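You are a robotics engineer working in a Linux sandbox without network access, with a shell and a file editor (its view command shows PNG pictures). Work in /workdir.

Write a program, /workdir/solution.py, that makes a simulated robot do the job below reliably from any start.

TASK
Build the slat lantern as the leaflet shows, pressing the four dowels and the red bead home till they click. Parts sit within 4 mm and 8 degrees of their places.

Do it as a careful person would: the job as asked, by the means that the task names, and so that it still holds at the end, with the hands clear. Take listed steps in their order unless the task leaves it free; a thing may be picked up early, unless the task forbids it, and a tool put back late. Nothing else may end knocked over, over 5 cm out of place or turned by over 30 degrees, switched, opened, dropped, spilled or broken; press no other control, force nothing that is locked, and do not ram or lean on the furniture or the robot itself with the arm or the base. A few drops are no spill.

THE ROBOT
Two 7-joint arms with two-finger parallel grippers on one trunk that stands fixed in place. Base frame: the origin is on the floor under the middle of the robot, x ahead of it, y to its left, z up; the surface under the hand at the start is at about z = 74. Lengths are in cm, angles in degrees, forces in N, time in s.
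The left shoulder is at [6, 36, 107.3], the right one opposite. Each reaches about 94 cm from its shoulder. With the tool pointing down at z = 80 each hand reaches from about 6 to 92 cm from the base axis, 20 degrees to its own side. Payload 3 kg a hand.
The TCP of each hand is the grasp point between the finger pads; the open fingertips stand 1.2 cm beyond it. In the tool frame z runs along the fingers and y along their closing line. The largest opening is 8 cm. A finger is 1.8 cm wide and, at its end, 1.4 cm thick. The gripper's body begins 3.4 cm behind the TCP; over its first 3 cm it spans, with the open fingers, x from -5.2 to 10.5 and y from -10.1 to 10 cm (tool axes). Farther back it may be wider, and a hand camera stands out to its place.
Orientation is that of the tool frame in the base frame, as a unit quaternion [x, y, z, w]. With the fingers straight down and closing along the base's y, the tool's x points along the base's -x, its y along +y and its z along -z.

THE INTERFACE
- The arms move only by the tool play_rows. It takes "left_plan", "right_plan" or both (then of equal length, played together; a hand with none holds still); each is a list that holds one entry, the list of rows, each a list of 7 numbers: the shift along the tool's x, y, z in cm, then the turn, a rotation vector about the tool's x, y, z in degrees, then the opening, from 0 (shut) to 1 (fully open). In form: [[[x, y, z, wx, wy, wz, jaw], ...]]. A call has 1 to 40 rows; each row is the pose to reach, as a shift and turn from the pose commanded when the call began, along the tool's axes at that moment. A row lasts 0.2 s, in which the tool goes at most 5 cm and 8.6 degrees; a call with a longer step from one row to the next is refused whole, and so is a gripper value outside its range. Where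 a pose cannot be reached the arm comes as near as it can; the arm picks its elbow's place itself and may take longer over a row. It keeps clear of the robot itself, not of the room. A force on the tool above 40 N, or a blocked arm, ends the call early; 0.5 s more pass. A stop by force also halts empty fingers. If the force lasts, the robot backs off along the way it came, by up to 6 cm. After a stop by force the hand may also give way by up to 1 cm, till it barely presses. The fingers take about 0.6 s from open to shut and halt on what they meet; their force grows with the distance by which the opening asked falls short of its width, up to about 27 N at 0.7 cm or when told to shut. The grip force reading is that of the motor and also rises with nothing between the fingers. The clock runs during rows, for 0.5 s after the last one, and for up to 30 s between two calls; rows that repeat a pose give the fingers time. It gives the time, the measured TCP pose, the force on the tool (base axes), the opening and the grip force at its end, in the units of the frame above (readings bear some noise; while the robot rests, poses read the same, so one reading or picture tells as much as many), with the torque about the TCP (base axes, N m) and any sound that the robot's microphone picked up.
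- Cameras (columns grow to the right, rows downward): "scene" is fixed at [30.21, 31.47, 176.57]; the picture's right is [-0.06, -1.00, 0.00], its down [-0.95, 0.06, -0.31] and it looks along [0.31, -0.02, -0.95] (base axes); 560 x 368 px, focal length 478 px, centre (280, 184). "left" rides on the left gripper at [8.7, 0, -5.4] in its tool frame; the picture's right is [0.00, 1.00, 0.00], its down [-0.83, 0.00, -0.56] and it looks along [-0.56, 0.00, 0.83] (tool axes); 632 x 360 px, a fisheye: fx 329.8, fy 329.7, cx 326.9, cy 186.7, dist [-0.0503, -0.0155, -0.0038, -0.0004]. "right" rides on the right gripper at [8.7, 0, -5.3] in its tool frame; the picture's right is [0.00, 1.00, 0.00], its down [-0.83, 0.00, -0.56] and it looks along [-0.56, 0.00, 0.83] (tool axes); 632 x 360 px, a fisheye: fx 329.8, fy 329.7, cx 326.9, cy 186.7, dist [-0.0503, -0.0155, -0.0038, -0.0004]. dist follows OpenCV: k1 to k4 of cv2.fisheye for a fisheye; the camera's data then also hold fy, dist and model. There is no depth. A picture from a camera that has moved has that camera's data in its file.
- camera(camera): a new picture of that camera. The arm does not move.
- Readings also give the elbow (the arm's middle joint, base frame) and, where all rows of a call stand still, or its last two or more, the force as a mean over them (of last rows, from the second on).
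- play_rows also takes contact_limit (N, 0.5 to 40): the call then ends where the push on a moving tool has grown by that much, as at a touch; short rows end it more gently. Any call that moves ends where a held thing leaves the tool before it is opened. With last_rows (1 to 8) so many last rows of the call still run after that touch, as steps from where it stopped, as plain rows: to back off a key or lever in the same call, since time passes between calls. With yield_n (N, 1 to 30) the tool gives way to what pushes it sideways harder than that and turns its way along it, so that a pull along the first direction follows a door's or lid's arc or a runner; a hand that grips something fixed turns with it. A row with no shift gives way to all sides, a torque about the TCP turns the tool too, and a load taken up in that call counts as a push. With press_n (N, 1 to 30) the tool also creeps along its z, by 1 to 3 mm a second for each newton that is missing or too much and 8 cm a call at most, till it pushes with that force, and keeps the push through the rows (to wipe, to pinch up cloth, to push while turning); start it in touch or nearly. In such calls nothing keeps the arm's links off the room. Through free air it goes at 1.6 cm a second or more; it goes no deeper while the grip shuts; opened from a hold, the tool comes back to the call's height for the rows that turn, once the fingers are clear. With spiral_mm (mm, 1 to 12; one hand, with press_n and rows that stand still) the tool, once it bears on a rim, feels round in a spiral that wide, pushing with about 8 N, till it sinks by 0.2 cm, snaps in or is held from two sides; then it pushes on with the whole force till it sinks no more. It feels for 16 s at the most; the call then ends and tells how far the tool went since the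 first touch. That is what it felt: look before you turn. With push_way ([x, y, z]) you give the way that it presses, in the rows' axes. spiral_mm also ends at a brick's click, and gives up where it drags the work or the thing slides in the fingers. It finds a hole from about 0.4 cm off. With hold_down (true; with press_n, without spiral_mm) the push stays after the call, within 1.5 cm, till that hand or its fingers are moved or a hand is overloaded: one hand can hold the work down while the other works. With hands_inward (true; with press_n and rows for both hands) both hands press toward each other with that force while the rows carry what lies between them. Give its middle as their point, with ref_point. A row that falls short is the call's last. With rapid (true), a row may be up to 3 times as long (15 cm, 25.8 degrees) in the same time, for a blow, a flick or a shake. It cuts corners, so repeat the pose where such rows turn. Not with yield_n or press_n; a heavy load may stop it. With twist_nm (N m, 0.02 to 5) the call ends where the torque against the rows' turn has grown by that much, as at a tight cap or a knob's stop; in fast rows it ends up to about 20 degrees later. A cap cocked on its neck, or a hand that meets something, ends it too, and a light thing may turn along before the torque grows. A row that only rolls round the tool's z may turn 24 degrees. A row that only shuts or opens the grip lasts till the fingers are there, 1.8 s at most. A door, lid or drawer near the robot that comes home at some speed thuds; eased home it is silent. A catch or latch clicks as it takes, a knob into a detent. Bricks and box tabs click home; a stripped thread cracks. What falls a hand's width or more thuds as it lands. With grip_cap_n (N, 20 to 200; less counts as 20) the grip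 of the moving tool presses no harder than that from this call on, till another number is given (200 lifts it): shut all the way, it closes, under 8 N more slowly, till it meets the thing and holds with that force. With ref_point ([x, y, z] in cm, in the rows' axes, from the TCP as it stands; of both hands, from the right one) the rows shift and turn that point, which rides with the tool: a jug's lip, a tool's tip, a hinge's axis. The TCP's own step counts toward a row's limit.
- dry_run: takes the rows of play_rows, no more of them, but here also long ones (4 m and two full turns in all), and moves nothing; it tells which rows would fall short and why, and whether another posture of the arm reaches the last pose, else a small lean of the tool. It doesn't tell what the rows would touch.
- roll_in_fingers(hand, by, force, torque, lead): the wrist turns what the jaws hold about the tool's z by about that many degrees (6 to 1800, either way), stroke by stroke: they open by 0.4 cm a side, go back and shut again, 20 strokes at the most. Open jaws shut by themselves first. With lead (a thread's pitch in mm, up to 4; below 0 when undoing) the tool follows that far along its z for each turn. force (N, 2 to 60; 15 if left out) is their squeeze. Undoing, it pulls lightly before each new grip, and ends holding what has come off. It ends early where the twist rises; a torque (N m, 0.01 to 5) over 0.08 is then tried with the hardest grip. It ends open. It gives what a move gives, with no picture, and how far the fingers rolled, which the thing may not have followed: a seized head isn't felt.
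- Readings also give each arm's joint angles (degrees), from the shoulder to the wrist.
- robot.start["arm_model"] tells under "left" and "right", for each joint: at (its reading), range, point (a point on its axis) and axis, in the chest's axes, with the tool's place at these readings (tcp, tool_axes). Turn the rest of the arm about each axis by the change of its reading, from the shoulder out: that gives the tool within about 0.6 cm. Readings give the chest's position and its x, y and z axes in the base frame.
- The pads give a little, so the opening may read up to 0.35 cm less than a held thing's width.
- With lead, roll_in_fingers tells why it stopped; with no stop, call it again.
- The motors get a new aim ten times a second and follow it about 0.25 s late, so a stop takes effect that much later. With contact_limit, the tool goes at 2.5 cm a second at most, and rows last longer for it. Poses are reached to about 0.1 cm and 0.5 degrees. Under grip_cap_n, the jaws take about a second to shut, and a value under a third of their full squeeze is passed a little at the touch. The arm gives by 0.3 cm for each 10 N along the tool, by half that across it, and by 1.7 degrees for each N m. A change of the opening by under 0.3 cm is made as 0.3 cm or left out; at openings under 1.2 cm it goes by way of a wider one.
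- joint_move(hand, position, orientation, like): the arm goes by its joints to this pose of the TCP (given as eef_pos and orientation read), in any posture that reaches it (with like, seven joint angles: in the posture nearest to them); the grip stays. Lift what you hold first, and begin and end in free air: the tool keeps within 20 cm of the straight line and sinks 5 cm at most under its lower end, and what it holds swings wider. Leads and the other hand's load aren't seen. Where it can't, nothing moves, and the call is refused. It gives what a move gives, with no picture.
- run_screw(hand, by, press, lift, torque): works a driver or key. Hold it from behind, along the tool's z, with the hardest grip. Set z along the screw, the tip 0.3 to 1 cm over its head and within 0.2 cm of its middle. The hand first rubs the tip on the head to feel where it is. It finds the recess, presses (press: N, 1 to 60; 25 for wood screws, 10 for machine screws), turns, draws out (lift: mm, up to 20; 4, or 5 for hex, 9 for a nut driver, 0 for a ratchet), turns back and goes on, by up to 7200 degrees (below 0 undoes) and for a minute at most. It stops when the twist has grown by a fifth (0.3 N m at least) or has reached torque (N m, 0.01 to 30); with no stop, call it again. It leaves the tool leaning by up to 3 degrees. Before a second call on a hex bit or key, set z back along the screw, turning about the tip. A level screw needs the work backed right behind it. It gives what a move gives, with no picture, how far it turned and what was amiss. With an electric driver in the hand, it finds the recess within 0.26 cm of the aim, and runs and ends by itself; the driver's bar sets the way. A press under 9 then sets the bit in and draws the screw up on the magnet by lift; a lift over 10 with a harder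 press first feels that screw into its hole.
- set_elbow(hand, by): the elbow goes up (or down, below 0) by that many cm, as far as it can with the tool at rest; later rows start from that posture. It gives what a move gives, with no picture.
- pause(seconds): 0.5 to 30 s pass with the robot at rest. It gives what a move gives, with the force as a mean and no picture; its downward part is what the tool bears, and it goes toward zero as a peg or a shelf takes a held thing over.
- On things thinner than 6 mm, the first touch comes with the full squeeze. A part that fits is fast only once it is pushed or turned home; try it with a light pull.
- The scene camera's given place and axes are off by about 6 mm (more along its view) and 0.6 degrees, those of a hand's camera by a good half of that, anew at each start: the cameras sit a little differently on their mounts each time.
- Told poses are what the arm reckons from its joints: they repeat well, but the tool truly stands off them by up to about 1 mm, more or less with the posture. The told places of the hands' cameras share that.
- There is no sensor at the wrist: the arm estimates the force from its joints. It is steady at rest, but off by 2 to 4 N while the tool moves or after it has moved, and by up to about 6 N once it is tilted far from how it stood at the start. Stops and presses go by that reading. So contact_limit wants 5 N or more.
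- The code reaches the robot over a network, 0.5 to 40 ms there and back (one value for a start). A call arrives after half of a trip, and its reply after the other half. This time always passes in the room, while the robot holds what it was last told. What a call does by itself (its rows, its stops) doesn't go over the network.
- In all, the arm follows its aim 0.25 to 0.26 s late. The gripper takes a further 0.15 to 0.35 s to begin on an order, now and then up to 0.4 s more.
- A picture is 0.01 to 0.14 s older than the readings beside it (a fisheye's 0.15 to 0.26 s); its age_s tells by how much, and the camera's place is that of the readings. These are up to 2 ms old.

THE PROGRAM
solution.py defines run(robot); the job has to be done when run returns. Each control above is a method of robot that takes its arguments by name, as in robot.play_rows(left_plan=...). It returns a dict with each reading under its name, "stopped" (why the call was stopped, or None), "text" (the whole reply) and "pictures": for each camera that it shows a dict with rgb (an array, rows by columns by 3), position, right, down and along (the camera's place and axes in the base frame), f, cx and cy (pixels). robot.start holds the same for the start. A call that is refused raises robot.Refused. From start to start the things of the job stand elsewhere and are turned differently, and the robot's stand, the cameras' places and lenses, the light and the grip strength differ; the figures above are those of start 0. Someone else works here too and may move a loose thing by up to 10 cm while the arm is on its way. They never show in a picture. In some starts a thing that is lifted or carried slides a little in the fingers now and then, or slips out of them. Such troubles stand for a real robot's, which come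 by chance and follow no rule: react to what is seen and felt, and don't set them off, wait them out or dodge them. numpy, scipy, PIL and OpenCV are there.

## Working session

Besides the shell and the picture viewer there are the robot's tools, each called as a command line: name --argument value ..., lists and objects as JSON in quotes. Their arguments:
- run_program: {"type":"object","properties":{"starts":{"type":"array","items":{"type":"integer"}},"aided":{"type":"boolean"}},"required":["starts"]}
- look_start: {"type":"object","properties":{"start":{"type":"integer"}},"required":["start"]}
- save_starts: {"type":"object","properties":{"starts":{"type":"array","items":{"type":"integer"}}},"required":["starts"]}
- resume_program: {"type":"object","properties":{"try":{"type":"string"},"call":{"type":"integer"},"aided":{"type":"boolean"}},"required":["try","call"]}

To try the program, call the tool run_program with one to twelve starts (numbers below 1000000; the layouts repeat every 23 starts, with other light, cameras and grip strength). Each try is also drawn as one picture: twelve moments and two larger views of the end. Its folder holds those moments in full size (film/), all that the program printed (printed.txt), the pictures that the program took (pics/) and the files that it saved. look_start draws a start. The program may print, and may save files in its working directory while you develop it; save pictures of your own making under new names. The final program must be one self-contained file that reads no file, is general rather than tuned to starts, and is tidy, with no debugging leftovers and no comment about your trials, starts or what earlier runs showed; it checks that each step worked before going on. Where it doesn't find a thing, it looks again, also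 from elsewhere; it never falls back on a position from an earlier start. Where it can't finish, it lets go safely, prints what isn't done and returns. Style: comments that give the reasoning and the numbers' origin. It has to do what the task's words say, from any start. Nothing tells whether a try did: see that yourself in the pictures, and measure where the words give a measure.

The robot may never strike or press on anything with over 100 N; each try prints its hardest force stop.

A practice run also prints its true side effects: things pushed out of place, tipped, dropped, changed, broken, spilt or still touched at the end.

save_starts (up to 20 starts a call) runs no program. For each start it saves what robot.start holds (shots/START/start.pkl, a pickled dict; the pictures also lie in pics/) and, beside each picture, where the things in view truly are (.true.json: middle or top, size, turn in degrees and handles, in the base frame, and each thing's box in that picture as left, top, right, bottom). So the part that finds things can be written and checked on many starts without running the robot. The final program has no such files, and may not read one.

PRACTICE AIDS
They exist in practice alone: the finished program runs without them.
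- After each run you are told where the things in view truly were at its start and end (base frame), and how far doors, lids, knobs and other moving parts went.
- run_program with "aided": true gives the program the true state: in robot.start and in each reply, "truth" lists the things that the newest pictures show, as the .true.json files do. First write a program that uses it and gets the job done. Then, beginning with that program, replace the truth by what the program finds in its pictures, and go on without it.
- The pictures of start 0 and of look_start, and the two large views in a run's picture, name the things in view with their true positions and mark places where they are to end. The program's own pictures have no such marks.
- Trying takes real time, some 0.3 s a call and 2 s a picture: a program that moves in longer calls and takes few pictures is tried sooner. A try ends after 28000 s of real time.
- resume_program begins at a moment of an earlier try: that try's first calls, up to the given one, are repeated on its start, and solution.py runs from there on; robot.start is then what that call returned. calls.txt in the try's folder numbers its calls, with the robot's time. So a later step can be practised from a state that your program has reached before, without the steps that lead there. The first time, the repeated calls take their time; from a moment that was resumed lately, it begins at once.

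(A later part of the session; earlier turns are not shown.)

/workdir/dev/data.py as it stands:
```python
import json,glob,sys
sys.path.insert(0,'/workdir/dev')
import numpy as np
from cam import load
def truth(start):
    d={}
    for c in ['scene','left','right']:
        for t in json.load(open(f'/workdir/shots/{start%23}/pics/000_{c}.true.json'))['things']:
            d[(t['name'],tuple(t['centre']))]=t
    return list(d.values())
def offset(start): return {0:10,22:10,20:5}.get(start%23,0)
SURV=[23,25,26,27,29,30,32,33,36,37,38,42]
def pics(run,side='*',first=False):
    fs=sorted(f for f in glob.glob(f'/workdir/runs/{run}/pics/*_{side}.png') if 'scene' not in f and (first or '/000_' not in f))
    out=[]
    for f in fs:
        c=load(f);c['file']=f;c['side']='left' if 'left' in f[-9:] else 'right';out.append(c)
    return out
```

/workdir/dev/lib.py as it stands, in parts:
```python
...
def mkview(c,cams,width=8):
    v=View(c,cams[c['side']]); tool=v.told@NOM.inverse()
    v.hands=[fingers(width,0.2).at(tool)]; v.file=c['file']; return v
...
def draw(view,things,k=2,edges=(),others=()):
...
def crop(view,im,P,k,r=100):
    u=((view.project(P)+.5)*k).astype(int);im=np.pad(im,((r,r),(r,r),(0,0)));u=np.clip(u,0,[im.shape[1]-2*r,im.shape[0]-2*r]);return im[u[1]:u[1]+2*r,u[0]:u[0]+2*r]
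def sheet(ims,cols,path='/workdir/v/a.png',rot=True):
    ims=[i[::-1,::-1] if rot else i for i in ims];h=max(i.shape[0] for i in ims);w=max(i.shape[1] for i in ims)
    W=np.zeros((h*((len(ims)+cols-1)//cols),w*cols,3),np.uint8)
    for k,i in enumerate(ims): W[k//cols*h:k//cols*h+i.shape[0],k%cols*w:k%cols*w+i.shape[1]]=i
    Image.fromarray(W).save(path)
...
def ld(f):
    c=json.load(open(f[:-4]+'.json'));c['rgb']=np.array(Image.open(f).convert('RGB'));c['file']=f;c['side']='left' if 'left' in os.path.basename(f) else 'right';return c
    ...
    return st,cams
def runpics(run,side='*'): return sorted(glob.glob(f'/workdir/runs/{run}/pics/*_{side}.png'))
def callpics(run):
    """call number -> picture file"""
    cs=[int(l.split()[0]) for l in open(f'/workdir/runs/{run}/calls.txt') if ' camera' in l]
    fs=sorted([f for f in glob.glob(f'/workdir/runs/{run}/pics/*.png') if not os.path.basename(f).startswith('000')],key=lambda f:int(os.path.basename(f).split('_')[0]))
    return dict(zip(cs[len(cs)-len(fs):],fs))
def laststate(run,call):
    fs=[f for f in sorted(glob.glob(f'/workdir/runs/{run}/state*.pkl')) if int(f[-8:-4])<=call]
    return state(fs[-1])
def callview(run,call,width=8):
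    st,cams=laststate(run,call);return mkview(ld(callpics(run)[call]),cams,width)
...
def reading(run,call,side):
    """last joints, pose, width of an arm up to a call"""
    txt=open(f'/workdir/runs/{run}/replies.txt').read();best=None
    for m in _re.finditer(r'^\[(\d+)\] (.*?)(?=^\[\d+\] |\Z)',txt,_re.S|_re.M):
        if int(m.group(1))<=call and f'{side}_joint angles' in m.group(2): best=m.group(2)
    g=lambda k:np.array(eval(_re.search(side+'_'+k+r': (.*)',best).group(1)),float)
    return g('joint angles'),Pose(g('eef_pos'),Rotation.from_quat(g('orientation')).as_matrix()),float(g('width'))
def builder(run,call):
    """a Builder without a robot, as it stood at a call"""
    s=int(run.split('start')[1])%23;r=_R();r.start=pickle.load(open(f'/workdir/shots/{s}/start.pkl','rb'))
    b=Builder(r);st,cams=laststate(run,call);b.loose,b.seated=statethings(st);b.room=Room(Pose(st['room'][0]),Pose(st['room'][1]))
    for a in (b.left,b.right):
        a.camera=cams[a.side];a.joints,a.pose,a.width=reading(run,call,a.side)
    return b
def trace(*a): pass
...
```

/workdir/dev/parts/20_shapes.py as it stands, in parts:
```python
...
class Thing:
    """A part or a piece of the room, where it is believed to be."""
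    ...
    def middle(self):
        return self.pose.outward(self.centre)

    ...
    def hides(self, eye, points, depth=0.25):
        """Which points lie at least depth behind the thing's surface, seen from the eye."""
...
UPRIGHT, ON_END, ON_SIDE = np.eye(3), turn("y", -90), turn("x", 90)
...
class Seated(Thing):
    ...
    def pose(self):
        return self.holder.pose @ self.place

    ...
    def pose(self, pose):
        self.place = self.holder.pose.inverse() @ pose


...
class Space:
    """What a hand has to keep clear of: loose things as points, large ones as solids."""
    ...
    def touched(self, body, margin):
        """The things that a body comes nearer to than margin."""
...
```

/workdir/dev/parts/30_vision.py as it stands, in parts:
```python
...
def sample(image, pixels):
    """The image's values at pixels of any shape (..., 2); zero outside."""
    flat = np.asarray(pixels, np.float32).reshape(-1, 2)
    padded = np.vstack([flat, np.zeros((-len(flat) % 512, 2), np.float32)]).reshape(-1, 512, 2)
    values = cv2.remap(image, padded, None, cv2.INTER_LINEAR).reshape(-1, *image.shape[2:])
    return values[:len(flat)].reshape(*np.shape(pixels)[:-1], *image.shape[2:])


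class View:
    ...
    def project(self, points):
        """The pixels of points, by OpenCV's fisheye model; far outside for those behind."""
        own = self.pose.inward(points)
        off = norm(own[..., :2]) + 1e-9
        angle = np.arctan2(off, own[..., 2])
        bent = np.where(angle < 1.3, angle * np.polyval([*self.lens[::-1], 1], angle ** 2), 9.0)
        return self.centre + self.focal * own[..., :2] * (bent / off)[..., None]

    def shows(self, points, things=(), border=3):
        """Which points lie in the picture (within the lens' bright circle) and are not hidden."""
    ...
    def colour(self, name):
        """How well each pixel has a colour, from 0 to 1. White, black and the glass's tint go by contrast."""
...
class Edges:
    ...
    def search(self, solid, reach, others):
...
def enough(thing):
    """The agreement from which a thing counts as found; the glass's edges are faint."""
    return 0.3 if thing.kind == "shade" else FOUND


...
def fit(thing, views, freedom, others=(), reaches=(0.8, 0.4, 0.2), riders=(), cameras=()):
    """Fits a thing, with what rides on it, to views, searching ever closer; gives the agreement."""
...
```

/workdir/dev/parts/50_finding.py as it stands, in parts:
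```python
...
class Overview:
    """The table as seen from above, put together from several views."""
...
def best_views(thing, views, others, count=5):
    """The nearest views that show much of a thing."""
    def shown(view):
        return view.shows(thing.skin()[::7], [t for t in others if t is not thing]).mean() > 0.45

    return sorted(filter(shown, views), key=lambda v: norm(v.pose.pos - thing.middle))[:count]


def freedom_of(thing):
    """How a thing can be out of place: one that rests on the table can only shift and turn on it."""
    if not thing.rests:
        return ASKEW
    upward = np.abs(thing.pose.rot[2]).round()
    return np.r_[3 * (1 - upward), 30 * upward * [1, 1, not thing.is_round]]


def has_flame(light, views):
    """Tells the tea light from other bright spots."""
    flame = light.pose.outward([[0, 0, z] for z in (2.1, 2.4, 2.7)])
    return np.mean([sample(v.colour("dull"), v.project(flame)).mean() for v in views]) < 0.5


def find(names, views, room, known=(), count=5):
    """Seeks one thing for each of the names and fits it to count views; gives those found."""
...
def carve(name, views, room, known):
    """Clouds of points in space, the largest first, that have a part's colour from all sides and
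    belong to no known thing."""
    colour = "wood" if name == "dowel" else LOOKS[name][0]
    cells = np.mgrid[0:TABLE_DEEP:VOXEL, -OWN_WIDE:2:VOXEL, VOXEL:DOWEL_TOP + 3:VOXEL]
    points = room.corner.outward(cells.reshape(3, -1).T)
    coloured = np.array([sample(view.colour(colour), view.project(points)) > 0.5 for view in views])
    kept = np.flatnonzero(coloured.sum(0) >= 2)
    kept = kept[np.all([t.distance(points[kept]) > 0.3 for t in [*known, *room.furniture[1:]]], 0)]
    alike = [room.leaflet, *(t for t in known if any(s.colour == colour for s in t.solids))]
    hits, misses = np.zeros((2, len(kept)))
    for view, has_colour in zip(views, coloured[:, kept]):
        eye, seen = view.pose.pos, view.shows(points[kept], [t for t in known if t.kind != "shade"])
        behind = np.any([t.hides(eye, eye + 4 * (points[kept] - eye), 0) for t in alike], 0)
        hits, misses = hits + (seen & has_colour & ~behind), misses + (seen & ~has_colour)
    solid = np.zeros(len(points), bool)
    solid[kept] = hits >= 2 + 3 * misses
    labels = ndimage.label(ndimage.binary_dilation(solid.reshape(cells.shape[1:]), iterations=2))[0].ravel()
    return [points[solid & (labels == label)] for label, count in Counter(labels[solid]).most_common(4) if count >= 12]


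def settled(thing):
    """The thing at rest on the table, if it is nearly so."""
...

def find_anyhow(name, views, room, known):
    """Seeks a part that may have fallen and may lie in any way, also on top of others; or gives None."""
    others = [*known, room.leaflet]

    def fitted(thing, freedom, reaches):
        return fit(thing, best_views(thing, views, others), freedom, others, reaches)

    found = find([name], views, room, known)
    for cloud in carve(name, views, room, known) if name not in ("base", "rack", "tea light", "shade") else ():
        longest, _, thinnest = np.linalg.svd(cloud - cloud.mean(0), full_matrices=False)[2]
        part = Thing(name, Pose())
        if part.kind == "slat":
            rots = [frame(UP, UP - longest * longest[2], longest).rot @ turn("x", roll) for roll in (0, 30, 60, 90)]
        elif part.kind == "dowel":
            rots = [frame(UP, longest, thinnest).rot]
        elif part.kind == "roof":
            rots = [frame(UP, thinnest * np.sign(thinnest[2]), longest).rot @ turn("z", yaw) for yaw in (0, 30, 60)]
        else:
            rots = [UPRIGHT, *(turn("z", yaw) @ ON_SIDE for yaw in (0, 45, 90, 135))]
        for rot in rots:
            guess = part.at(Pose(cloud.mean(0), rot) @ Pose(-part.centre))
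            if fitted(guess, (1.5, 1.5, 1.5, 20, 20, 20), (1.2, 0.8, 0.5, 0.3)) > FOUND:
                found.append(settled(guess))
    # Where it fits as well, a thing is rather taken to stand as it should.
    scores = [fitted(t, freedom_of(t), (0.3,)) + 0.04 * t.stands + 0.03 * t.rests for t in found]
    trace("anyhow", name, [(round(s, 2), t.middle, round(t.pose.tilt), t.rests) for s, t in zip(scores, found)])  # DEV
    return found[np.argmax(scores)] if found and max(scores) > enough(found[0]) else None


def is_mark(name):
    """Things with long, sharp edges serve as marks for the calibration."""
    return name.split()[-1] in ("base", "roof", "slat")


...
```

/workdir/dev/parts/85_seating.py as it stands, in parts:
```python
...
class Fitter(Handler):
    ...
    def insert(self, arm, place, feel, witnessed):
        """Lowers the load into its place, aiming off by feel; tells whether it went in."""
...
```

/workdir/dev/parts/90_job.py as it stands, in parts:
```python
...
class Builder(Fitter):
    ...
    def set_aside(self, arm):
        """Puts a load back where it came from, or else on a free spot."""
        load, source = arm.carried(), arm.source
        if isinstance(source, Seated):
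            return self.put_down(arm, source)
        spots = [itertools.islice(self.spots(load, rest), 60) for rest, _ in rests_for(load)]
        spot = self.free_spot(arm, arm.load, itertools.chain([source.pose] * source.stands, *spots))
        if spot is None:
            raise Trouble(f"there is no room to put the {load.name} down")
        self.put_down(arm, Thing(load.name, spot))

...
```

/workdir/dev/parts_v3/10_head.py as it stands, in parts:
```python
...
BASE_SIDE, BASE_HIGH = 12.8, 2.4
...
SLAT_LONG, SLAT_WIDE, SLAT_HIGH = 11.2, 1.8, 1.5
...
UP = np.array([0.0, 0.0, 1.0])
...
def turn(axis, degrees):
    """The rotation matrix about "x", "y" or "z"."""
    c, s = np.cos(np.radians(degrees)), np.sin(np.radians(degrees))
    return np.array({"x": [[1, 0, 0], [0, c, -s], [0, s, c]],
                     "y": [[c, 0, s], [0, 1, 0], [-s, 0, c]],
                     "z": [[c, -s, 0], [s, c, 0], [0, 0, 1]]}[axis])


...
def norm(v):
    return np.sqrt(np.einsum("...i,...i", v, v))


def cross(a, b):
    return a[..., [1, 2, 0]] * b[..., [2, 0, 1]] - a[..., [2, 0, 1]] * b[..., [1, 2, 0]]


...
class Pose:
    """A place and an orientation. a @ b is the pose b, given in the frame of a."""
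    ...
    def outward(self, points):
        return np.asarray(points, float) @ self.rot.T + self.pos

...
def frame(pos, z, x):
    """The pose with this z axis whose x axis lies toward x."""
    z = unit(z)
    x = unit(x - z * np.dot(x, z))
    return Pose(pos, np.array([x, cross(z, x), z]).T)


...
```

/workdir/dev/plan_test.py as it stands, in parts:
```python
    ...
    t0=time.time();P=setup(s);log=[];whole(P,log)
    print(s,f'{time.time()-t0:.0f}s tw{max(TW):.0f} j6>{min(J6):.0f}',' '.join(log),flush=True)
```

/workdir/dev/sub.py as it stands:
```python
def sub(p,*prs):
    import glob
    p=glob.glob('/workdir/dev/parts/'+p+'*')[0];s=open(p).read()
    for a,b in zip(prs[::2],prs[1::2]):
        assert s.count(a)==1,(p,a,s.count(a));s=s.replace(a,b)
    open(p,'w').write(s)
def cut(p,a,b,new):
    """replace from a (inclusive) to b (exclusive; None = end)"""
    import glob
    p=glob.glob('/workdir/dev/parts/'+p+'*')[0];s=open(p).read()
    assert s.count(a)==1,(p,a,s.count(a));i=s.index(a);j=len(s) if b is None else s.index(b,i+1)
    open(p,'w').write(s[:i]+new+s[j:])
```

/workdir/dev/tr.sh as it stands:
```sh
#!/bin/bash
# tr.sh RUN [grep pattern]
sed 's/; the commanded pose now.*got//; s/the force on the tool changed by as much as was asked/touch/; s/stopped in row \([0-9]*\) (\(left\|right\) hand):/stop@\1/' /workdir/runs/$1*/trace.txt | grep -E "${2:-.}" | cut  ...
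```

```bash
cd /workdir && for s in 49 50 58 54; do echo "== $s"; dev/tr.sh 023_start$s "INJECT|TROUBLE|anyhow|missing|gone|=====" 330 | awk '/INJECT/{f=1} f' | head -$((s==54?28:13)); done
```

```text
== 49
[34] INJECT drop tea light [70.72 12.9  79.81]
[36] TROUBLE the left hand was stopped on its way (injected)
[60] anyhow tea light []
[60] missing tea light None None
[60] TROUBLE no tea light is to be found
[82] anyhow tea light []
[82] missing tea light None None
[82] TROUBLE no tea light is to be found
[105] anyhow tea light []
[105] missing tea light None None
[105] TROUBLE no tea light is to be found
[127] anyhow tea light []
[127] missing tea light None None
== 50
[34] INJECT drop tea light [73.26  4.07 76.9 ]
[36] TROUBLE the left hand was stopped on its way (injected)
[60] anyhow tea light [(np.float64(1.06), array([73.08,  4.16, 75.75]), 0, np.True_)]
[60] missing tea light (73.08,4.16,74.00 r[0. 0. 0.]) 0.00
[60] ===== tea light : build tea light left [73.08  4.16 74.  ] -4 0 5.26 (0.00,0.00,2.40 r[  0.   0. 165.])
[75] ===== shade : shift orange slat left [75.89 31.42 74.  ] 0 0 2.60 (62.60,-3.70,74.00 r[  0.   0. 180.])
[89] ===== shade : shift blue slat left [76.13 27.52 74.  ] 0 1 3.30 (65.60,0.80,74.00 r[0. 0. 0.])
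[103] ===== shade : build shade left [60.59  9.86 74.  ] 0 0 7.30 (0.00,0.00,2.40 r[  0.   0. 165.])
[116] ===== dowel : build dowel left [ 79.5  -12.56  74.4 ] 36 0 2.30 (-4.30,4.30,0.95 r[  0.   0. 165.])
[142] ===== dowel : build dowel left [79.58 -8.45 74.4 ] 28 0 2.30 (-4.30,-4.30,0.95 r[  0.   0. 180.])
[150] INJECT drop dowel [76.86 -4.13 83.29]
[152] TROUBLE the left hand was stopped on its way (injected)
[178] anyhow dowel []
== 58
[50] INJECT drop blue slat [67.24  8.35 79.08]
[52] TROUBLE the left hand was stopped on its way (injected)
[76] gone bead [65.92  6.33 74.  ]
[76] anyhow bead []
[76] missing bead None None
[76] anyhow blue slat [(np.float64(0.97), array([66.85,  8.31, 76.94]), 8, np.False_), (np.float64(0.58), array([66.99,  8.33, 76.76]), 44, np.False_), (np.float64(0.57), array([66.99,  8.33, 76.76]), 43, np.False_), (np.float64(0.88), array([66.89,  8.29, 76.81]), 87, np.False_)]
[76] missing blue slat (66.95,8.32,76.20 r[-4.2 -7.5 73. ]) 8.05
[76] ===== shade : shift blue slat left [66.95  8.32 76.2 ] 0 0 3.30 (63.90,-2.00,74.00 r[  0.   0. 180.])
[91] ===== shade : build shade left [57.76  4.66 74.  ] 0 0 7.30 (0.00,0.00,2.40 r[  -0.   -0. -105.])
[104] ===== dowel : build dowel left [ 79.49 -12.41  74.4 ] 36 0 2.30 (-4.30,-4.30,0.95 r[  -0.   -0. -105.])
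[111] INJECT drop dowel [77.1  -9.4  83.26]
[113] TROUBLE the left hand was stopped on its way (injected)
[138] anyhow bead [(np.float64(1.07), array([65.93,  6.29, 75.05]), 0, np.True_), (np.float64(1.07), array([65.93,  6.29, 75.05]), 0, np.True_), (np.float64(0.64), array([65.95,  6.27, 75.  ]), 90, np.True_), (np.float64(0.71), array([65.94,  6.31, 75.  ]), 90, np.True_), (np.float64(0.77), array([65.94,  6.32, 75.  ]), 90, np.T
== 54
[50] INJECT drop blue slat [62.47 -2.18 76.79]
[52] TROUBLE the left hand was stopped on its way (injected)
[76] anyhow blue slat [(np.float64(0.92), array([62.43, -2.14, 74.75]), 0, np.True_), (np.float64(0.92), array([62.42, -2.14, 74.75]), 0, np.True_), (np.float64(0.93), array([62.43, -2.14, 74.75]), 0, np.True_), (np.float64(0.68), array([62.39, -2.18, 74.9 ]), 90, np.True_), (np.float64(0.7), array([62.41, -2.21, 74.9 ]), 90, np
[76] missing blue slat (62.43,-2.14,74.00 r[-0.  -0.  -0.4]) 0.00
[76] ===== shade : build shade left [60.  13.3 74. ] 0 0 7.30 (0.00,0.00,2.40 r[  -0.   -0. -105.])
[90] ===== dowel : build dowel left [ 79.46 -12.48  74.4 ] 36 0 2.30 (-4.30,-4.30,0.95 r[  -0.   -0. -105.])
[117] ===== dowel : build dowel left [79.41 -8.46 74.4 ] 28 0 2.30 (4.30,-4.30,0.95 r[  -0.   -0. -105.])
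[125] INJECT drop dowel [77.37 17.55 83.28]
[127] TROUBLE the left hand was stopped on its way (injected)
[127] TROUBLE too there is no free way for the left hand
[176] ===== dowel : build dowel left [79.38 -4.45 74.4 ] 20 0 2.30 (-4.30,4.30,0.95 r[  -0.   -0. -105.])
[184] INJECT drop dowel [68.36 10.39 83.26]
[186] TROUBLE the left hand was stopped on its way (injected)
[212] anyhow dowel [(np.float64(0.55), array([67.92,  3.67, 74.4 ]), 90, np.True_), (np.float64(0.53), array([80.59, -5.47, 76.  ]), 89, np.False_)]
[212] missing dowel (72.41,1.26,74.40 r[ 53.6 -89.5 -89.5]) 90.00
[212] ===== dowel : build dowel left [72.41  1.26 74.4 ] -44 3 2.30 (-4.30,4.30,0.95 r[  -0.   -0. -105.])
[213] TROUBLE there is no free way for the left hand
[235] ===== dowel : build dowel left [72.4   1.29 74.4 ] -44 4 2.30 (-4.30,4.30,0.95 r[  -0.   -0. -105.])
[236] TROUBLE there is no free way for the left hand
[258] ===== dowel : shift dowel left [72.4   1.27 74.4 ] 12 4.70 2.30 (68.60,-16.40,74.40 r[-61.5 -80.2 -80.2])
[268] TROUBLE the dowel isn't seen as it should sit in the fingers
```

```bash
cd /workdir && for s in 57 63; do echo "== $s"; dev/tr.sh 023_start$s "INJECT|TROUBLE|anyhow|missing|gone|=====" 300 | awk '/INJECT/{f=1} f' | head -60; done
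```

```text
== 57
[62] INJECT drop blue slat [54.95  2.34 76.82]
[64] TROUBLE the left hand was stopped on its way (injected)
[88] anyhow blue slat [(np.float64(1.06), array([54.5 ,  2.58, 74.75]), 0, np.True_), (np.float64(1.06), array([54.5 ,  2.58, 74.75]), 0, np.True_), (np.float64(1.05), array([54.5 ,  2.58, 74.75]), 0, np.True_), (np.float64(0.77), array([54.54,  2.61, 74.61]), 67, np.False_), (np.float64(0.75), arra
[88] missing blue slat (54.50,2.58,74.00 r[ 0.   0.  83.6]) 0.00
[88] ===== shade : build shade left [60.32 10.94 74.  ] 0 0 7.30 (0.00,0.00,2.40 r[  -0.   -0. -105.])
[102] ===== dowel : build dowel left [ 79.44 -12.55  74.4 ] 36 0 2.30 (-4.30,-4.30,0.95 r[  -0.   -0. -105.])
[127] ===== dowel : build dowel left [79.42 -8.51 74.4 ] 28 0 2.30 (4.30,-4.30,0.95 r[  -0.   -0. -105.])
[154] ===== dowel : build dowel left [79.41 -4.47 74.4 ] 20 0 2.30 (-4.30,4.30,0.95 r[  -0.   -0. -120.])
[162] INJECT drop dowel [70.5  12.19 83.3 ]
[164] TROUBLE the left hand was stopped on its way (injected)
[164] TROUBLE too there is no free way for the left hand
[235] ===== dowel : build dowel left [79.48 -0.51 74.4 ] 12 0 2.30 (4.30,4.30,0.95 r[  -0.   -0. -105.])
[261] ===== red slat : build red slat left [62.38 43.96 74.  ] 0 0 3.30 (0.00,-4.30,2.40 r[  0.   0. 180.])
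[277] ===== red slat : shift green slat left [76.35 41.48 74.  ] 0 0 2.60 (59.50,12.80,74.00 r[0. 0. 0.])
[285] INJECT drop green slat [59.78 24.12 78.14]
[287] TROUBLE the left hand was stopped on its way (injected)
[311] anyhow green slat [(np.float64(0.89), array([59.95, 24.08, 76.23]), 1, np.False_), (np.float64(0.75), array([59.95, 24.12, 76.36]), 36, np.False_), (np.float64(0.74), array([59.95, 24.12, 76.36]), 36, np.False_), (np.float64(0.77), array([59.95, 24.06, 76.21]), 84, np.False_)]
[311] missing green slat (59.96,24.06,75.48 r[-0.9 -0.3  0.2]) 0.98
[311] ===== red slat : shift green slat left [59.96 24.06 75.48] 0 0 3.30 (59.50,12.80,74.00 r[0. 0. 0.])
[326] ===== red slat : push red slat left [81.4  46.82 74.  ] 8 180 0.00 (Push(spot=array([0. , 0.9, 1.5]), way=array([ 0., -1., -0.]), longest=12), np.float64(3.5))
[335] ===== red slat : build red slat left [81.84 43.2  74.  ] 0 -1 3.30 (-0.00,4.30,2.40 r[  0.   0. 180.])
[349] ===== orange slat : build orange slat left [65.56 -2.24 74.  ] 0 0 3.30 (-4.30,0.00,3.90 r[ -0.  -0. -90.])
[364] ===== orange slat : build orange slat left [59.28 23.5  74.  ] 0 0 3.30 (4.30,-0.00,3.90 r[ 0.  0. 90.])
[372] INJECT drop orange slat [63.33 23.01 81.9 ]
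[374] TROUBLE the left hand was stopped on its way (injected)
[398] anyhow orange slat [(np.float64(0.51), array([62.05, 23.09, 74.75]), 0, np.True_), (np.float64(0.51), array([62.06, 23.09, 75.01]), 5, np.False_), (np.float64(0.46), array([62.03, 23.07, 74.54]), 57, np.False_), (np.float64(0.77), array([62.15, 23.13, 74.9 ]), 90, np.True_), (np.float64(0.0), 
[398] missing orange slat (61.49,22.78,74.90 r[-80.1  48.6 -48.6]) 90.00
[398] ===== orange slat : shift orange slat left [61.49 22.78 74.9 ] -44 0 3.00 (61.75,-2.20,79.60 r[ 0. 90. -0.])
[406] TROUBLE there is no free way for the left hand
== 63
[142] INJECT drop dowel [68.19 14.19 83.42]
[144] TROUBLE the left hand was stopped on its way (injected)
[144] TROUBLE too there is no free way for the left hand
[192] ===== red slat : build red slat left [60.15 41.81 74.  ] 0 0 3.30 (0.00,-4.30,2.40 r[  0.   0. 180.])
[208] ===== red slat : shift green slat left [73.8  41.66 74.  ] 0 0 3.30 (59.40,9.70,74.00 r[0. 0. 0.])
[216] INJECT drop green slat [59.72 20.15 78.25]
[218] TROUBLE the left hand was stopped on its way (injected)
[243] anyhow green slat [(np.float64(0.86), array([59.63, 20.53, 75.74]), 19, np.False_), (np.float64(0.84), array([59.61, 20.48, 75.83]), 61, np.False_), (np.float64(0.85), array([59.61, 20.48, 75.83]), 61, np.False_), (np.float64(0.76), array([59.63, 20.51, 75.72]), 82, np.False_)]
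[243] missing green slat (59.79,20.35,75.03 r[-15.8 -10.4  15.3]) 18.86
[243] ===== red slat : shift green slat left [59.79 20.35 75.03] 0 3 3.30 (59.40,9.70,74.00 r[  0.   0. 180.])
[259] ===== red slat : push red slat left [74.99 47.6  74.  ] 16 180 0.00 (Push(spot=array([ 0. , -0.9,  1.5]), way=array([-0.,  1.,  0.]), longest=12), np.float64(3.5))
[269] ===== red slat : build red slat left [73.91 43.93 74.  ] 0 0 3.30 (-0.00,4.30,2.40 r[0. 0. 0.])
[284] ===== orange slat : build orange slat left [63.99 28.68 74.  ] 0 0 3.30 (-4.30,-0.00,3.90 r[ 0.  0. 90.])
[299] ===== orange slat : build orange slat left [60.26 17.71 74.  ] 0 -1 3.30 (4.30,0.00,3.90 r[ -0.  -0. -90.])
[307] INJECT drop orange slat [72.81 20.36 87.78]
[309] TROUBLE the left hand was stopped on its way (injected)
[333] anyhow orange slat [(np.float64(0.92), array([67.79, 27.59, 74.75]), 0, np.True_), (np.float64(0.93), array([67.79, 27.58, 74.75]), 0, np.True_), (np.float64(0.93), array([67.79, 27.58, 74.75]), 0, np.True_), (np.float64(0.79), array([67.71, 27.52, 74.9 ]), 90, np.True_), (np.float64(0.78), ar
[333] missing orange slat (67.79,27.58,74.00 r[  0.   -0.  -29.4]) 0.00
[333] ===== orange slat : build orange slat left [67.79 27.58 74.  ] 0 0 3.30 (4.30,0.00,3.90 r[ -0.  -0. -90.])
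[342] INJECT drop orange slat [72.15 21.67 87.77]
[344] TROUBLE the left hand was stopped on its way (injected)
[369] anyhow orange slat [(np.float64(0.75), array([71.51, 30.29, 75.9 ]), 16, np.False_), (np.float64(0.76), array([71.51, 30.29, 75.9 ]), 16, np.False_), (np.float64(0.65), array([71.49, 30.22, 75.94]), 66, np.False_), (np.float64(0.7), array([71.5 , 30.29, 75.94]), 70, np.False_), (np.float64(0.7
[369] missing orange slat (74.09,11.10,77.96 r[0.6 0.3 5.9]) 0.67
[369] ===== orange slat : shift orange slat left [74.09 11.1  77.96] -36 -4.70 3.30 (59.40,14.20,74.00 r[0. 0. 0.])
[384] ===== orange slat : build orange slat left [59.38 14.35 74.  ] 0 0 3.30 (4.30,-0.00,3.90 r[ -0.  -0. -90.])
[399] ===== yellow slat : build yellow slat left [74.29 37.11 74.  ] 0 0 3.30 (0.00,-4.30,5.40 r[  0.   0. 180.])
[414] ===== yellow slat : push yellow slat left [61.71 47.7  74.  ] 16 180 0.00 (Push(spot=array([ 0. , -0.9,  1.5]), way=array([-0.,  1.,  0.]), longest=12), np.float64(4.5))
[423] ===== yellow slat : build yellow slat left [61.04 42.88 74.  ] 0 0 3.30 (0.00,4.30,5.40 r[ 0.  0. -0.])
[451] ===== green slat : build green slat left [60.16 37.21 74.  ] 0 0 3.30 (-4.30,0.00,6.90 r[ -0.  -0. -90.])
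[459] INJECT drop green slat [63.87 24.04 76.73]
[461] TROUBLE the left hand was stopped on its way (injected)
[485] anyhow green slat [(np.float64(0.86), array([64.07, 23.87, 74.75]), 0, np.True_), (np.float64(0.85), array([64.06, 23.87, 74.75]), 0, np.True_), (np.float64(0.67), array([64.08, 23.91, 74.81]), 30, np.False_), (np.float64(0.6), array([64.07, 23.67, 75.04]), 62, np.False_), (np.float64(0.7), ar
[485] missing green slat (64.07,23.87,74.00 r[0. 0. 4.]) 0.00
[485] ===== green slat : build green slat left [64.07 23.87 74.  ] 0 0 3.30 (-4.30,0.00,6.90 r[ -0.  -0. -90.])
[504] TROUBLE the green slat isn't seen in its place
[527] anyhow green slat [(np.float64(0.75), array([74.18, 11.1 , 80.42]), 9, np.False_), (np.float64(0.75), array([74.18, 11.1 , 80.42]), 9, np.False_), (np.float64(0.52), array([74.15, 10.98, 80.62]), 55, np.False_), (np.float64(0.67), array([74.16, 11.06, 80.5 ]), 88, np.False_)]
[527] missing green slat (74.16,11.22,79.68 r[8.9 0.6 4.6]) 8.95
[527] ===== green slat : build green slat left [59.2   9.86 74.  ] 0 0 3.30 (-4.30,0.00,6.90 r[ 0.  0. 90.])
[546] ===== green slat : shift green slat left [74.16 11.22 79.68] 4 2 4.92 (59.40,11.20,74.00 r[0. 0. 0.])
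[554] TROUBLE the left hand was stopped on its way (stop@26 the force on the tool passed its limit at 50 N (the readings are from after the stop); the commanded pose is now the measured one)
```

```bash
cd /workdir && cat > /tmp/v1.py <<'E'
import sys; sys.path.insert(0,'/workdir/dev')
from lib import *
def near(run,a,b,P,n=2,r=210):
    cp=callpics(run);V=[callview(run,c) for c in cp if a<=c<=b]
    V=sorted([v for v in V if v.shows(np.array([P],float),border=40)[0]],key=lambda v:norm(v.pose.pos-P))[:n]
    return [crop(v,draw(v,[],2),np.array(P,float),2,r) for v in V]
if __name__=='__main__':
    sheet(near('023_start50',152,178,[77,-4,76],3)+near('023_start58',113,138,[77,-9,76],3)+near('023_start54',186,212,[68,4,75],2)+near('023_start49',36,60,[71,13,77],1),3)
E
python3 /tmp/v1.py; dev/tr.sh 023_start58 "" 250 | awk '/^\[138\]/{f=1} f' | head -14
```

```text
[138] refit base 0.93 [ 0.03 -0.07  0.  ] 0.02
[138] refit roof 0.88 [-0.    0.01  0.  ] 0.05
[138] refit red slat 1.00 [0.01 0.02 0.  ] -0.11
[138] refit red slat 0.98 [ 0.03 -0.    0.  ] -0.12
[138] refit orange slat 0.85 [0.02 0.02 0.  ] -0.20
[138] refit orange slat 0.64 [0.02 0.01 0.  ] 0.13
[138] refit yellow slat 0.73 [0.01 0.03 0.  ] 0.08
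[138] refit yellow slat 0.87 [0.04 0.03 0.  ] -0.02
[138] refit green slat 0.93 [0.02 0.03 0.  ] -0.13
[138] refit green slat 0.93 [0.04 0.03 0.  ] 0.15
[138] refit blue slat 0.94 [0.01 0.03 0.  ] 0.00
[138] refit blue slat 0.95 [ 0.06 -0.05  0.  ] 0.08
[138] sits dowel 0.00 [0. 0. 0.] (-4.30,-4.30,0.95 r[ 0.  0. -0.]) top [-4.3  -4.3  11.15]
[138] sits dowel 0.00 [0. 0. 0.] (-4.30,4.30,0.95 r[ 0.  0. -0.]) top [-4.3   4.3  11.15]
```

View /workdir/v/a.png

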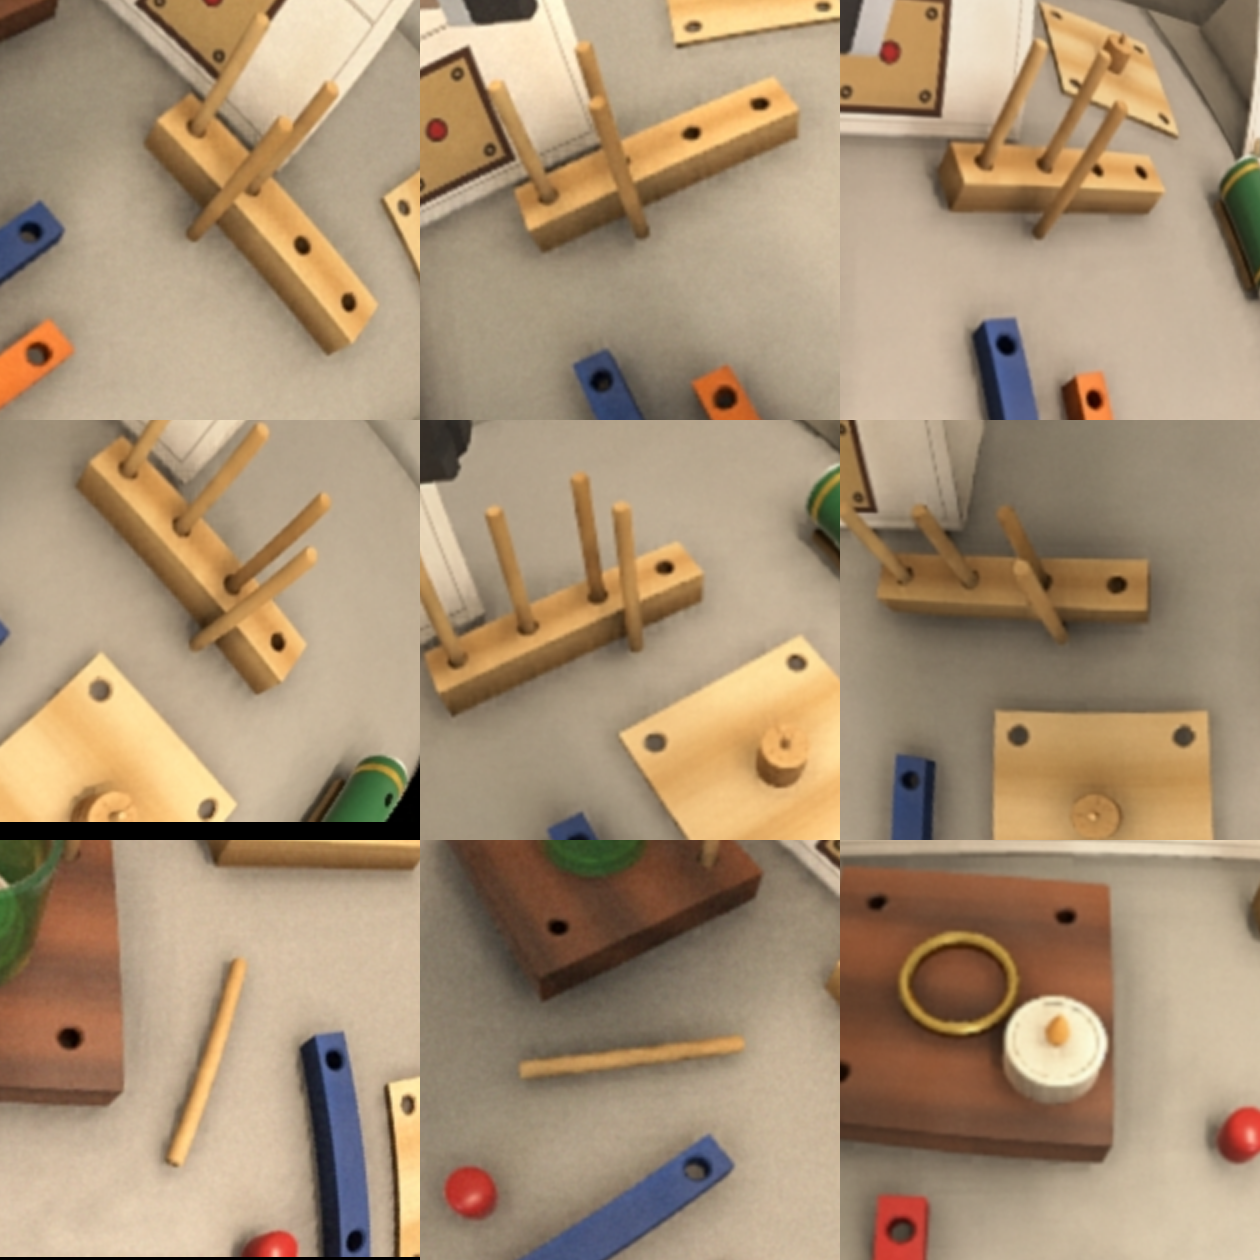

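```bash
cd /workdir && cat > dev/fallen.py <<'E'
import sys,re,time; sys.path.insert(0,'/workdir/dev')
import lib
from lib import *
def cases(runs):
    """(run, drop call, end call, name, where) for each injected or real drop"""
    out=[]
    for run in runs:
        L=open(f'/workdir/runs/{run}/trace.txt').read().splitlines();last=None;src=None
        for l in L:
            c=int(l[1:l.index(']')])
            m=re.search(r'===== .* : \w+ (.*) (left|right) \[(.*?)\]',l)
            if m: src=(m.group(1),np.array(m.group(3).split(),float));last=c
            m=re.search(r'\] missing (.*?) (\(|None)',l)
            if m and src and m.group(1)==src[0] and last is not None: out.append((run,last,c,*src));last=None
    return out
def load(case):
    run,a,c,name,pos=case;b=builder(run,a);t=min([t for t in b.things if t.name==name],key=lambda t:norm(t.pose.pos-pos))
    (b.loose if t in b.loose else b.seated).remove(t)
    cp=callpics(run);ks=[k for k in cp if a<k<=c][-10:];st,cams=laststate(run,a)
    V=[mkview(ld(cp[k]),cams,reading(run,k,ld(cp[k])['side'])[2]) for k in ks]
    for arm in (b.left,b.right): arm.joints,arm.pose,arm.width=reading(run,c,arm.side)
    return b,V,name
RUNS=[os.path.basename(r) for r in sorted(glob.glob('/workdir/runs/023_*'))]
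if __name__=='__main__':
    C=cases(RUNS if not sys.argv[1:] or not sys.argv[1].startswith('0') or len(sys.argv[1])<3 else [os.path.basename(r) for r in sorted(glob.glob('/workdir/runs/'+sys.argv.pop(1)+'*'))]);ims=[]
    for i,c in enumerate(C):
        if sys.argv[1:] and str(i) not in sys.argv[1:]: continue
        b,V,name=load(c);t0=time.time();S=[]
        lib.trace=lambda *a:S.append(a)
        f=find_anyhow(name,V,b.room,b.things)
        print(i,c[0],c[2],name,f'{time.time()-t0:.0f}s',f and (f.middle.round(1),round(f.pose.tilt),bool(f.rests)),[(float(s),*m.round(1).tolist(),t) for s,m,t,r in S[-1][2]][:6],flush=True)
        if f:
            for v in best_views(f,V,b.things,2): ims.append(crop(v,draw(v,[f],1,others=b.things),f.middle,1,110))
    if ims: sheet(ims,6)
E
cat > /tmp/e5.py <<'E'
import sys; sys.path.insert(0,'/workdir/dev')
from sub import *
sub('50','alike = [room.leaflet, *(t for t in known if any(s.colour == colour for s in t.solids))]','alike = [t for t in known if any(s.colour == colour for s in t.solids)]',
'''        behind = np.any([t.hides(eye, eye + 4 * (points[kept] - eye), 0) for t in alike], 0)
''','''        behind = np.any([t.hides(eye, eye + 4 * (points[kept] - eye), 0) for t in alike], 0)
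''')
cut('50','def find_anyhow','def is_mark','''def poses_for(name, views, room, known):
    """Rough poses of a part that may have fallen: from its colour in space, or by heights if it has none."""
    part = Thing(name, Pose())
    if part.kind in ("light", "shade"):
        overview = Overview(views, room)
        for rise in (0, SLAT_HIGH, BASE_HIGH):
            yield from (guess.pose for guess in overview.guesses(name, [], rise))
    for cloud in carve(name, views, room, known) if part.kind in ("slat", "dowel", "roof", "bead") else ():
        longest, _, thinnest = np.linalg.svd(cloud - cloud.mean(0), full_matrices=False)[2]
        if part.kind == "slat":
            rots = [frame(UP, cross(longest, cross(UP, longest)), longest).rot @ turn("x", roll)
                    for roll in (0, 30, 60, 90, 135)]
        elif part.kind == "dowel":
            rots = [frame(UP, longest, thinnest).rot]
        elif part.kind == "roof":
            rots = [frame(UP, thinnest * np.sign(thinnest[2]), longest).rot @ turn("z", yaw) for yaw in (0, 30, 60)]
        else:
            rots = [UPRIGHT, *(turn("z", yaw) @ ON_SIDE for yaw in (0, 45, 90, 135))]
        yield from (Pose(cloud.mean(0), rot) @ Pose(-part.centre) for rot in rots)


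def find_anyhow(name, views, room, known):
    """Seeks a part that may lie in any way, also on top of others; gives it, or None."""
    def fitted(thing, freedom, reaches):
        others = [*known, room.leaflet]
        return fit(thing, best_views(thing, views, others), freedom, others, reaches)

    def is_possible(thing):
        """It has to be clear of the known things, and to be borne by something."""
        space = Space(known, [room.table])
        if space.touched(thing, -0.35) or not space.touched(thing, 0.4):
            return False
        return thing.kind != "light" or has_flame(thing, views)

    guesses = [Thing(name, pose) for pose in poses_for(name, views, room, known)]
    found = find([name], views, room, known) + [
        settled(g) for g in guesses if fitted(g, (1.5, 1.5, 1.5, 20, 20, 20), (1.2, 0.8, 0.5, 0.3)) > enough(g)]
    # Where it fits as well, a thing is rather taken to stand as it should.
    scored = [(fitted(t, freedom_of(t), (0.3,)) + 0.04 * t.stands + 0.03 * t.rests, t) for t in found]
    scored = [(score, t) for score, t in scored if score > enough(t) and is_possible(t)]
    trace("anyhow", name, [(round(float(s), 2), t.middle, round(t.pose.tilt), bool(t.rests)) for s, t in scored])  # DEV
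    return max(scored, key=lambda pair: pair[0])[1] if scored else None


''')
sub('50','''    flame = light.pose.outward([[0, 0, z] for z in (2.1, 2.4, 2.7)])
    return np.mean([sample(v.colour("dull"), v.project(flame)).mean() for v in views]) < 0.5''','''    flame = light.pose.outward([[0, 0, z] for z in (2.1, 2.4, 2.7)])
    dull = [sample(v.colour("dull"), v.project(flame)).mean() for v in views if v.shows(flame).all()]
    return sum(dull) < 0.5 * len(dull)''')
sub('90','[source.pose] * source.stands','[source.pose] if source.stands else []')
E
python3 /tmp/e5.py; OMP_NUM_THREADS=1 python3 dev/fallen.py 2>&1 | cut -c1-260
```

```text
0 023_start49 60 tea light 2s (array([70.8, 12.9, 78.1]), 1, False) [(0.95, 70.8, 12.9, 78.1, 1), (0.95, 70.8, 12.9, 78.1, 1)]
1 023_start50 60 tea light 2s (array([73.1,  4.2, 75.8]), 0, True) [(1.06, 73.1, 4.2, 75.8, 0), (1.07, 73.1, 4.2, 75.8, 0)]
2 023_start50 178 dowel 5s None []
3 023_start50 251 dowel 5s (array([69.4, 13. , 80. ]), 0, False) [(0.73, 69.4, 13.0, 80.0, 0)]
4 023_start54 76 blue slat 2s (array([62.4, -2.1, 74.8]), 0, True) [(0.92, 62.4, -2.1, 74.8, 0), (0.92, 62.4, -2.1, 74.8, 0), (0.93, 62.4, -2.1, 74.8, 0), (0.68, 62.4, -2.2, 74.9, 90), (0.7, 62.4, -2.2, 74.9, 90), (0.72, 62.4, -2.0, 75.0, 66)]
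5 023_start54 212 dowel 5s None []
6 023_start57 88 blue slat 2s (array([54.5,  2.6, 74.8]), 0, True) [(1.06, 54.5, 2.6, 74.8, 0), (1.06, 54.5, 2.6, 74.8, 0), (1.05, 54.5, 2.6, 74.8, 0), (0.74, 54.5, 2.6, 74.9, 90)]
7 023_start57 311 green slat 3s (array([60. , 24.1, 76.2]), 1, False) [(0.89, 60.0, 24.1, 76.2, 1), (0.75, 59.9, 24.1, 76.4, 36), (0.74, 59.9, 24.1, 76.4, 36), (0.77, 60.0, 24.1, 76.2, 84), (0.68, 60.0, 24.1, 76.4, 39)]
8 023_start57 398 orange slat 3s (array([62.2, 23.1, 74.9]), 90, True) [(0.51, 62.1, 23.1, 74.8, 0), (0.51, 62.1, 23.1, 75.0, 5), (0.77, 62.2, 23.1, 74.9, 90), (0.59, 62.1, 23.1, 75.3, 66)]
9 023_start58 76 blue slat 2s (array([66.8,  8.3, 76.9]), 8, False) [(0.97, 66.8, 8.3, 76.9, 8)]
10 023_start58 138 dowel 5s None []
11 023_start63 243 green slat 3s (array([59.6, 20.5, 75.7]), 19, False) [(0.86, 59.6, 20.5, 75.7, 19), (0.85, 59.6, 20.5, 75.8, 61), (0.85, 59.6, 20.5, 75.8, 61), (0.75, 59.6, 20.5, 75.7, 82), (0.86, 59.6, 20.5, 75.7, 19)]
12 023_start63 333 orange slat 2s (array([67.8, 27.6, 74.8]), 0, True) [(0.92, 67.8, 27.6, 74.8, 0), (0.93, 67.8, 27.6, 74.8, 0), (0.93, 67.8, 27.6, 74.8, 0), (0.78, 67.7, 27.5, 74.9, 90), (0.78, 67.7, 27.5, 74.9, 90), (0.93, 67.8, 27.6, 74.8, 0)]
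13 023_start63 369 orange slat 3s (array([71.5, 30.3, 75.9]), 16, False) [(0.75, 71.5, 30.3, 75.9, 16), (0.75, 71.5, 30.3, 75.9, 16), (0.65, 71.5, 30.2, 75.9, 66), (0.7, 71.5, 30.3, 75.9, 70), (0.56, 71.4, 30.4, 76.2, 50)]
14 023_start63 485 green slat 3s (array([64.1, 23.9, 74.8]), 0, True) [(0.86, 64.1, 23.9, 74.8, 0), (0.86, 64.1, 23.9, 74.8, 0), (0.67, 64.1, 23.9, 74.8, 30), (0.6, 64.1, 23.7, 75.0, 63), (0.7, 64.1, 23.8, 74.9, 90)]
15 023_start63 527 green slat 3s None []
```

```bash
cd /workdir && cat > /tmp/d1.py <<'E'
import sys; sys.path.insert(0,'/workdir/dev')
from fallen import *
C=cases(RUNS);ims=[]
for i,P in((2,[76.9,-4.1,79]),(5,[68,3.7,74.4]),(10,[77.1,-9.4,79])):
    b,V,name=load(C[i]);cl=carve(name,V,b.room,b.things)
    print(i,len(V),[(len(c),c.mean(0).round(1),np.linalg.svd(c-c.mean(0))[1].round(1)) for c in cl])
    for pose in poses_for(name,V,b.room,b.things):
        g=Thing(name,pose);o=[*b.things,b.room.leaflet];bv=best_views(g,V,o);m=g.middle
        print('  ',m,round(g.pose.tilt),len(bv),fit(g,bv,(1.5,1.5,1.5,20,20,20),o,(1.2,.8,.5,.3)),g.middle,g.pose.tilt,g.lowest)
    for v in sorted([v for v in V if v.shows(np.array([P],float),border=30)[0]],key=lambda v:norm(v.pose.pos-P))[:4]:
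        ims.append(crop(v,np.dstack([v.colour('wood')*255]*3).astype(np.uint8),np.array(P,float),1,130))
        ims.append(crop(v,v.rgb.astype(np.uint8),np.array(P,float),1,130))
sheet(ims[::2][:12],4)
E
python3 /tmp/d1.py
```

```text
2 10 [(1169, array([84.5,  4.1, 79.3]), array([58.7, 49.5, 32. ])), (472, array([83.3, 31.4, 77.3]), array([38.9, 22.1, 10.6])), (364, array([85.6, 19.9, 80.9]), array([24.8, 18.5, 13.1])), (193, array([78.7, -5. , 79. ]), array([43.4, 40.1,  6.8]))]
   [84.487  4.125 79.304] 158 5 0.06857142857142857 [83.073  4.327 79.373] 169.75851305963783 74.2612493322535
   [83.313 31.425 77.28 ] 74 5 0.41081081081081083 [83.738 31.026 75.497] 89.67422441249518 74.90286607295371
   [85.554 19.871 80.873] 73 5 0.13793103448275862 [86.829 20.403 80.636] 79.98896745317411 79.2882541654314
   [78.676 -4.957 78.968] 104 5 0.43023255813953487 [80.66  -4.221 76.165] 97.38354048277051 74.9548616626603
5 10 [(1138, array([84.3,  4. , 79.3]), array([57.5, 49.2, 30.3])), (422, array([83.2, 31.2, 77.1]), array([35.6, 20.1,  9.8])), (323, array([85.4, 19.7, 80.7]), array([22.5, 16.6, 11.7])), (163, array([88.4,  3.2, 77.4]), array([11.8,  9.3,  5. ]))]
   [84.314  4.018 79.262] 151 5 0.08900523560209424 [82.34   4.449 79.362] 143.5604167785129 74.97913029995412
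   [83.168 31.202 77.106] 76 5 0.0 [84.541 33.411 76.244] 113.53970808008627 73.71128365660756
   [85.431 19.651 80.736] 77 5 0.15753424657534246 [86.483 22.086 80.407] 82.23398991955925 79.22967138835146
   [88.397  3.249 77.409] 94 0 0.0 [88.397  3.249 77.409] 94.46668755972256 76.52439165510818
10 10 [(1209, array([84.4,  6.4, 79.3]), array([60.5, 51.8, 32.9])), (568, array([82.8, 34. , 77.1]), array([54.1, 42.1, 20.3])), (377, array([85.4, 21.9, 81. ]), array([24.7, 19.1, 13.4])), (228, array([77.3, -9.8, 79.5]), array([43. , 20.1,  6.2]))]
   [84.389  6.353 79.336] 156 5 0.10160427807486631 [81.877  6.542 78.466] 150.6632932393618 73.79609884024126
   [82.8   34.047 77.056] 84 5 0.05263157894736842 [83.391 34.612 77.029] 83.00462207734743 75.8492778988389
   [85.394 21.937 81.001] 69 5 0.373134328358209 [87.387 23.872 78.885] 77.74049681513684 77.31608229387604
   [77.328 -9.814 79.481] 167 5 0.4293193717277487 [77.149 -9.286 79.051] 179.879945205333 73.94998807037032
```

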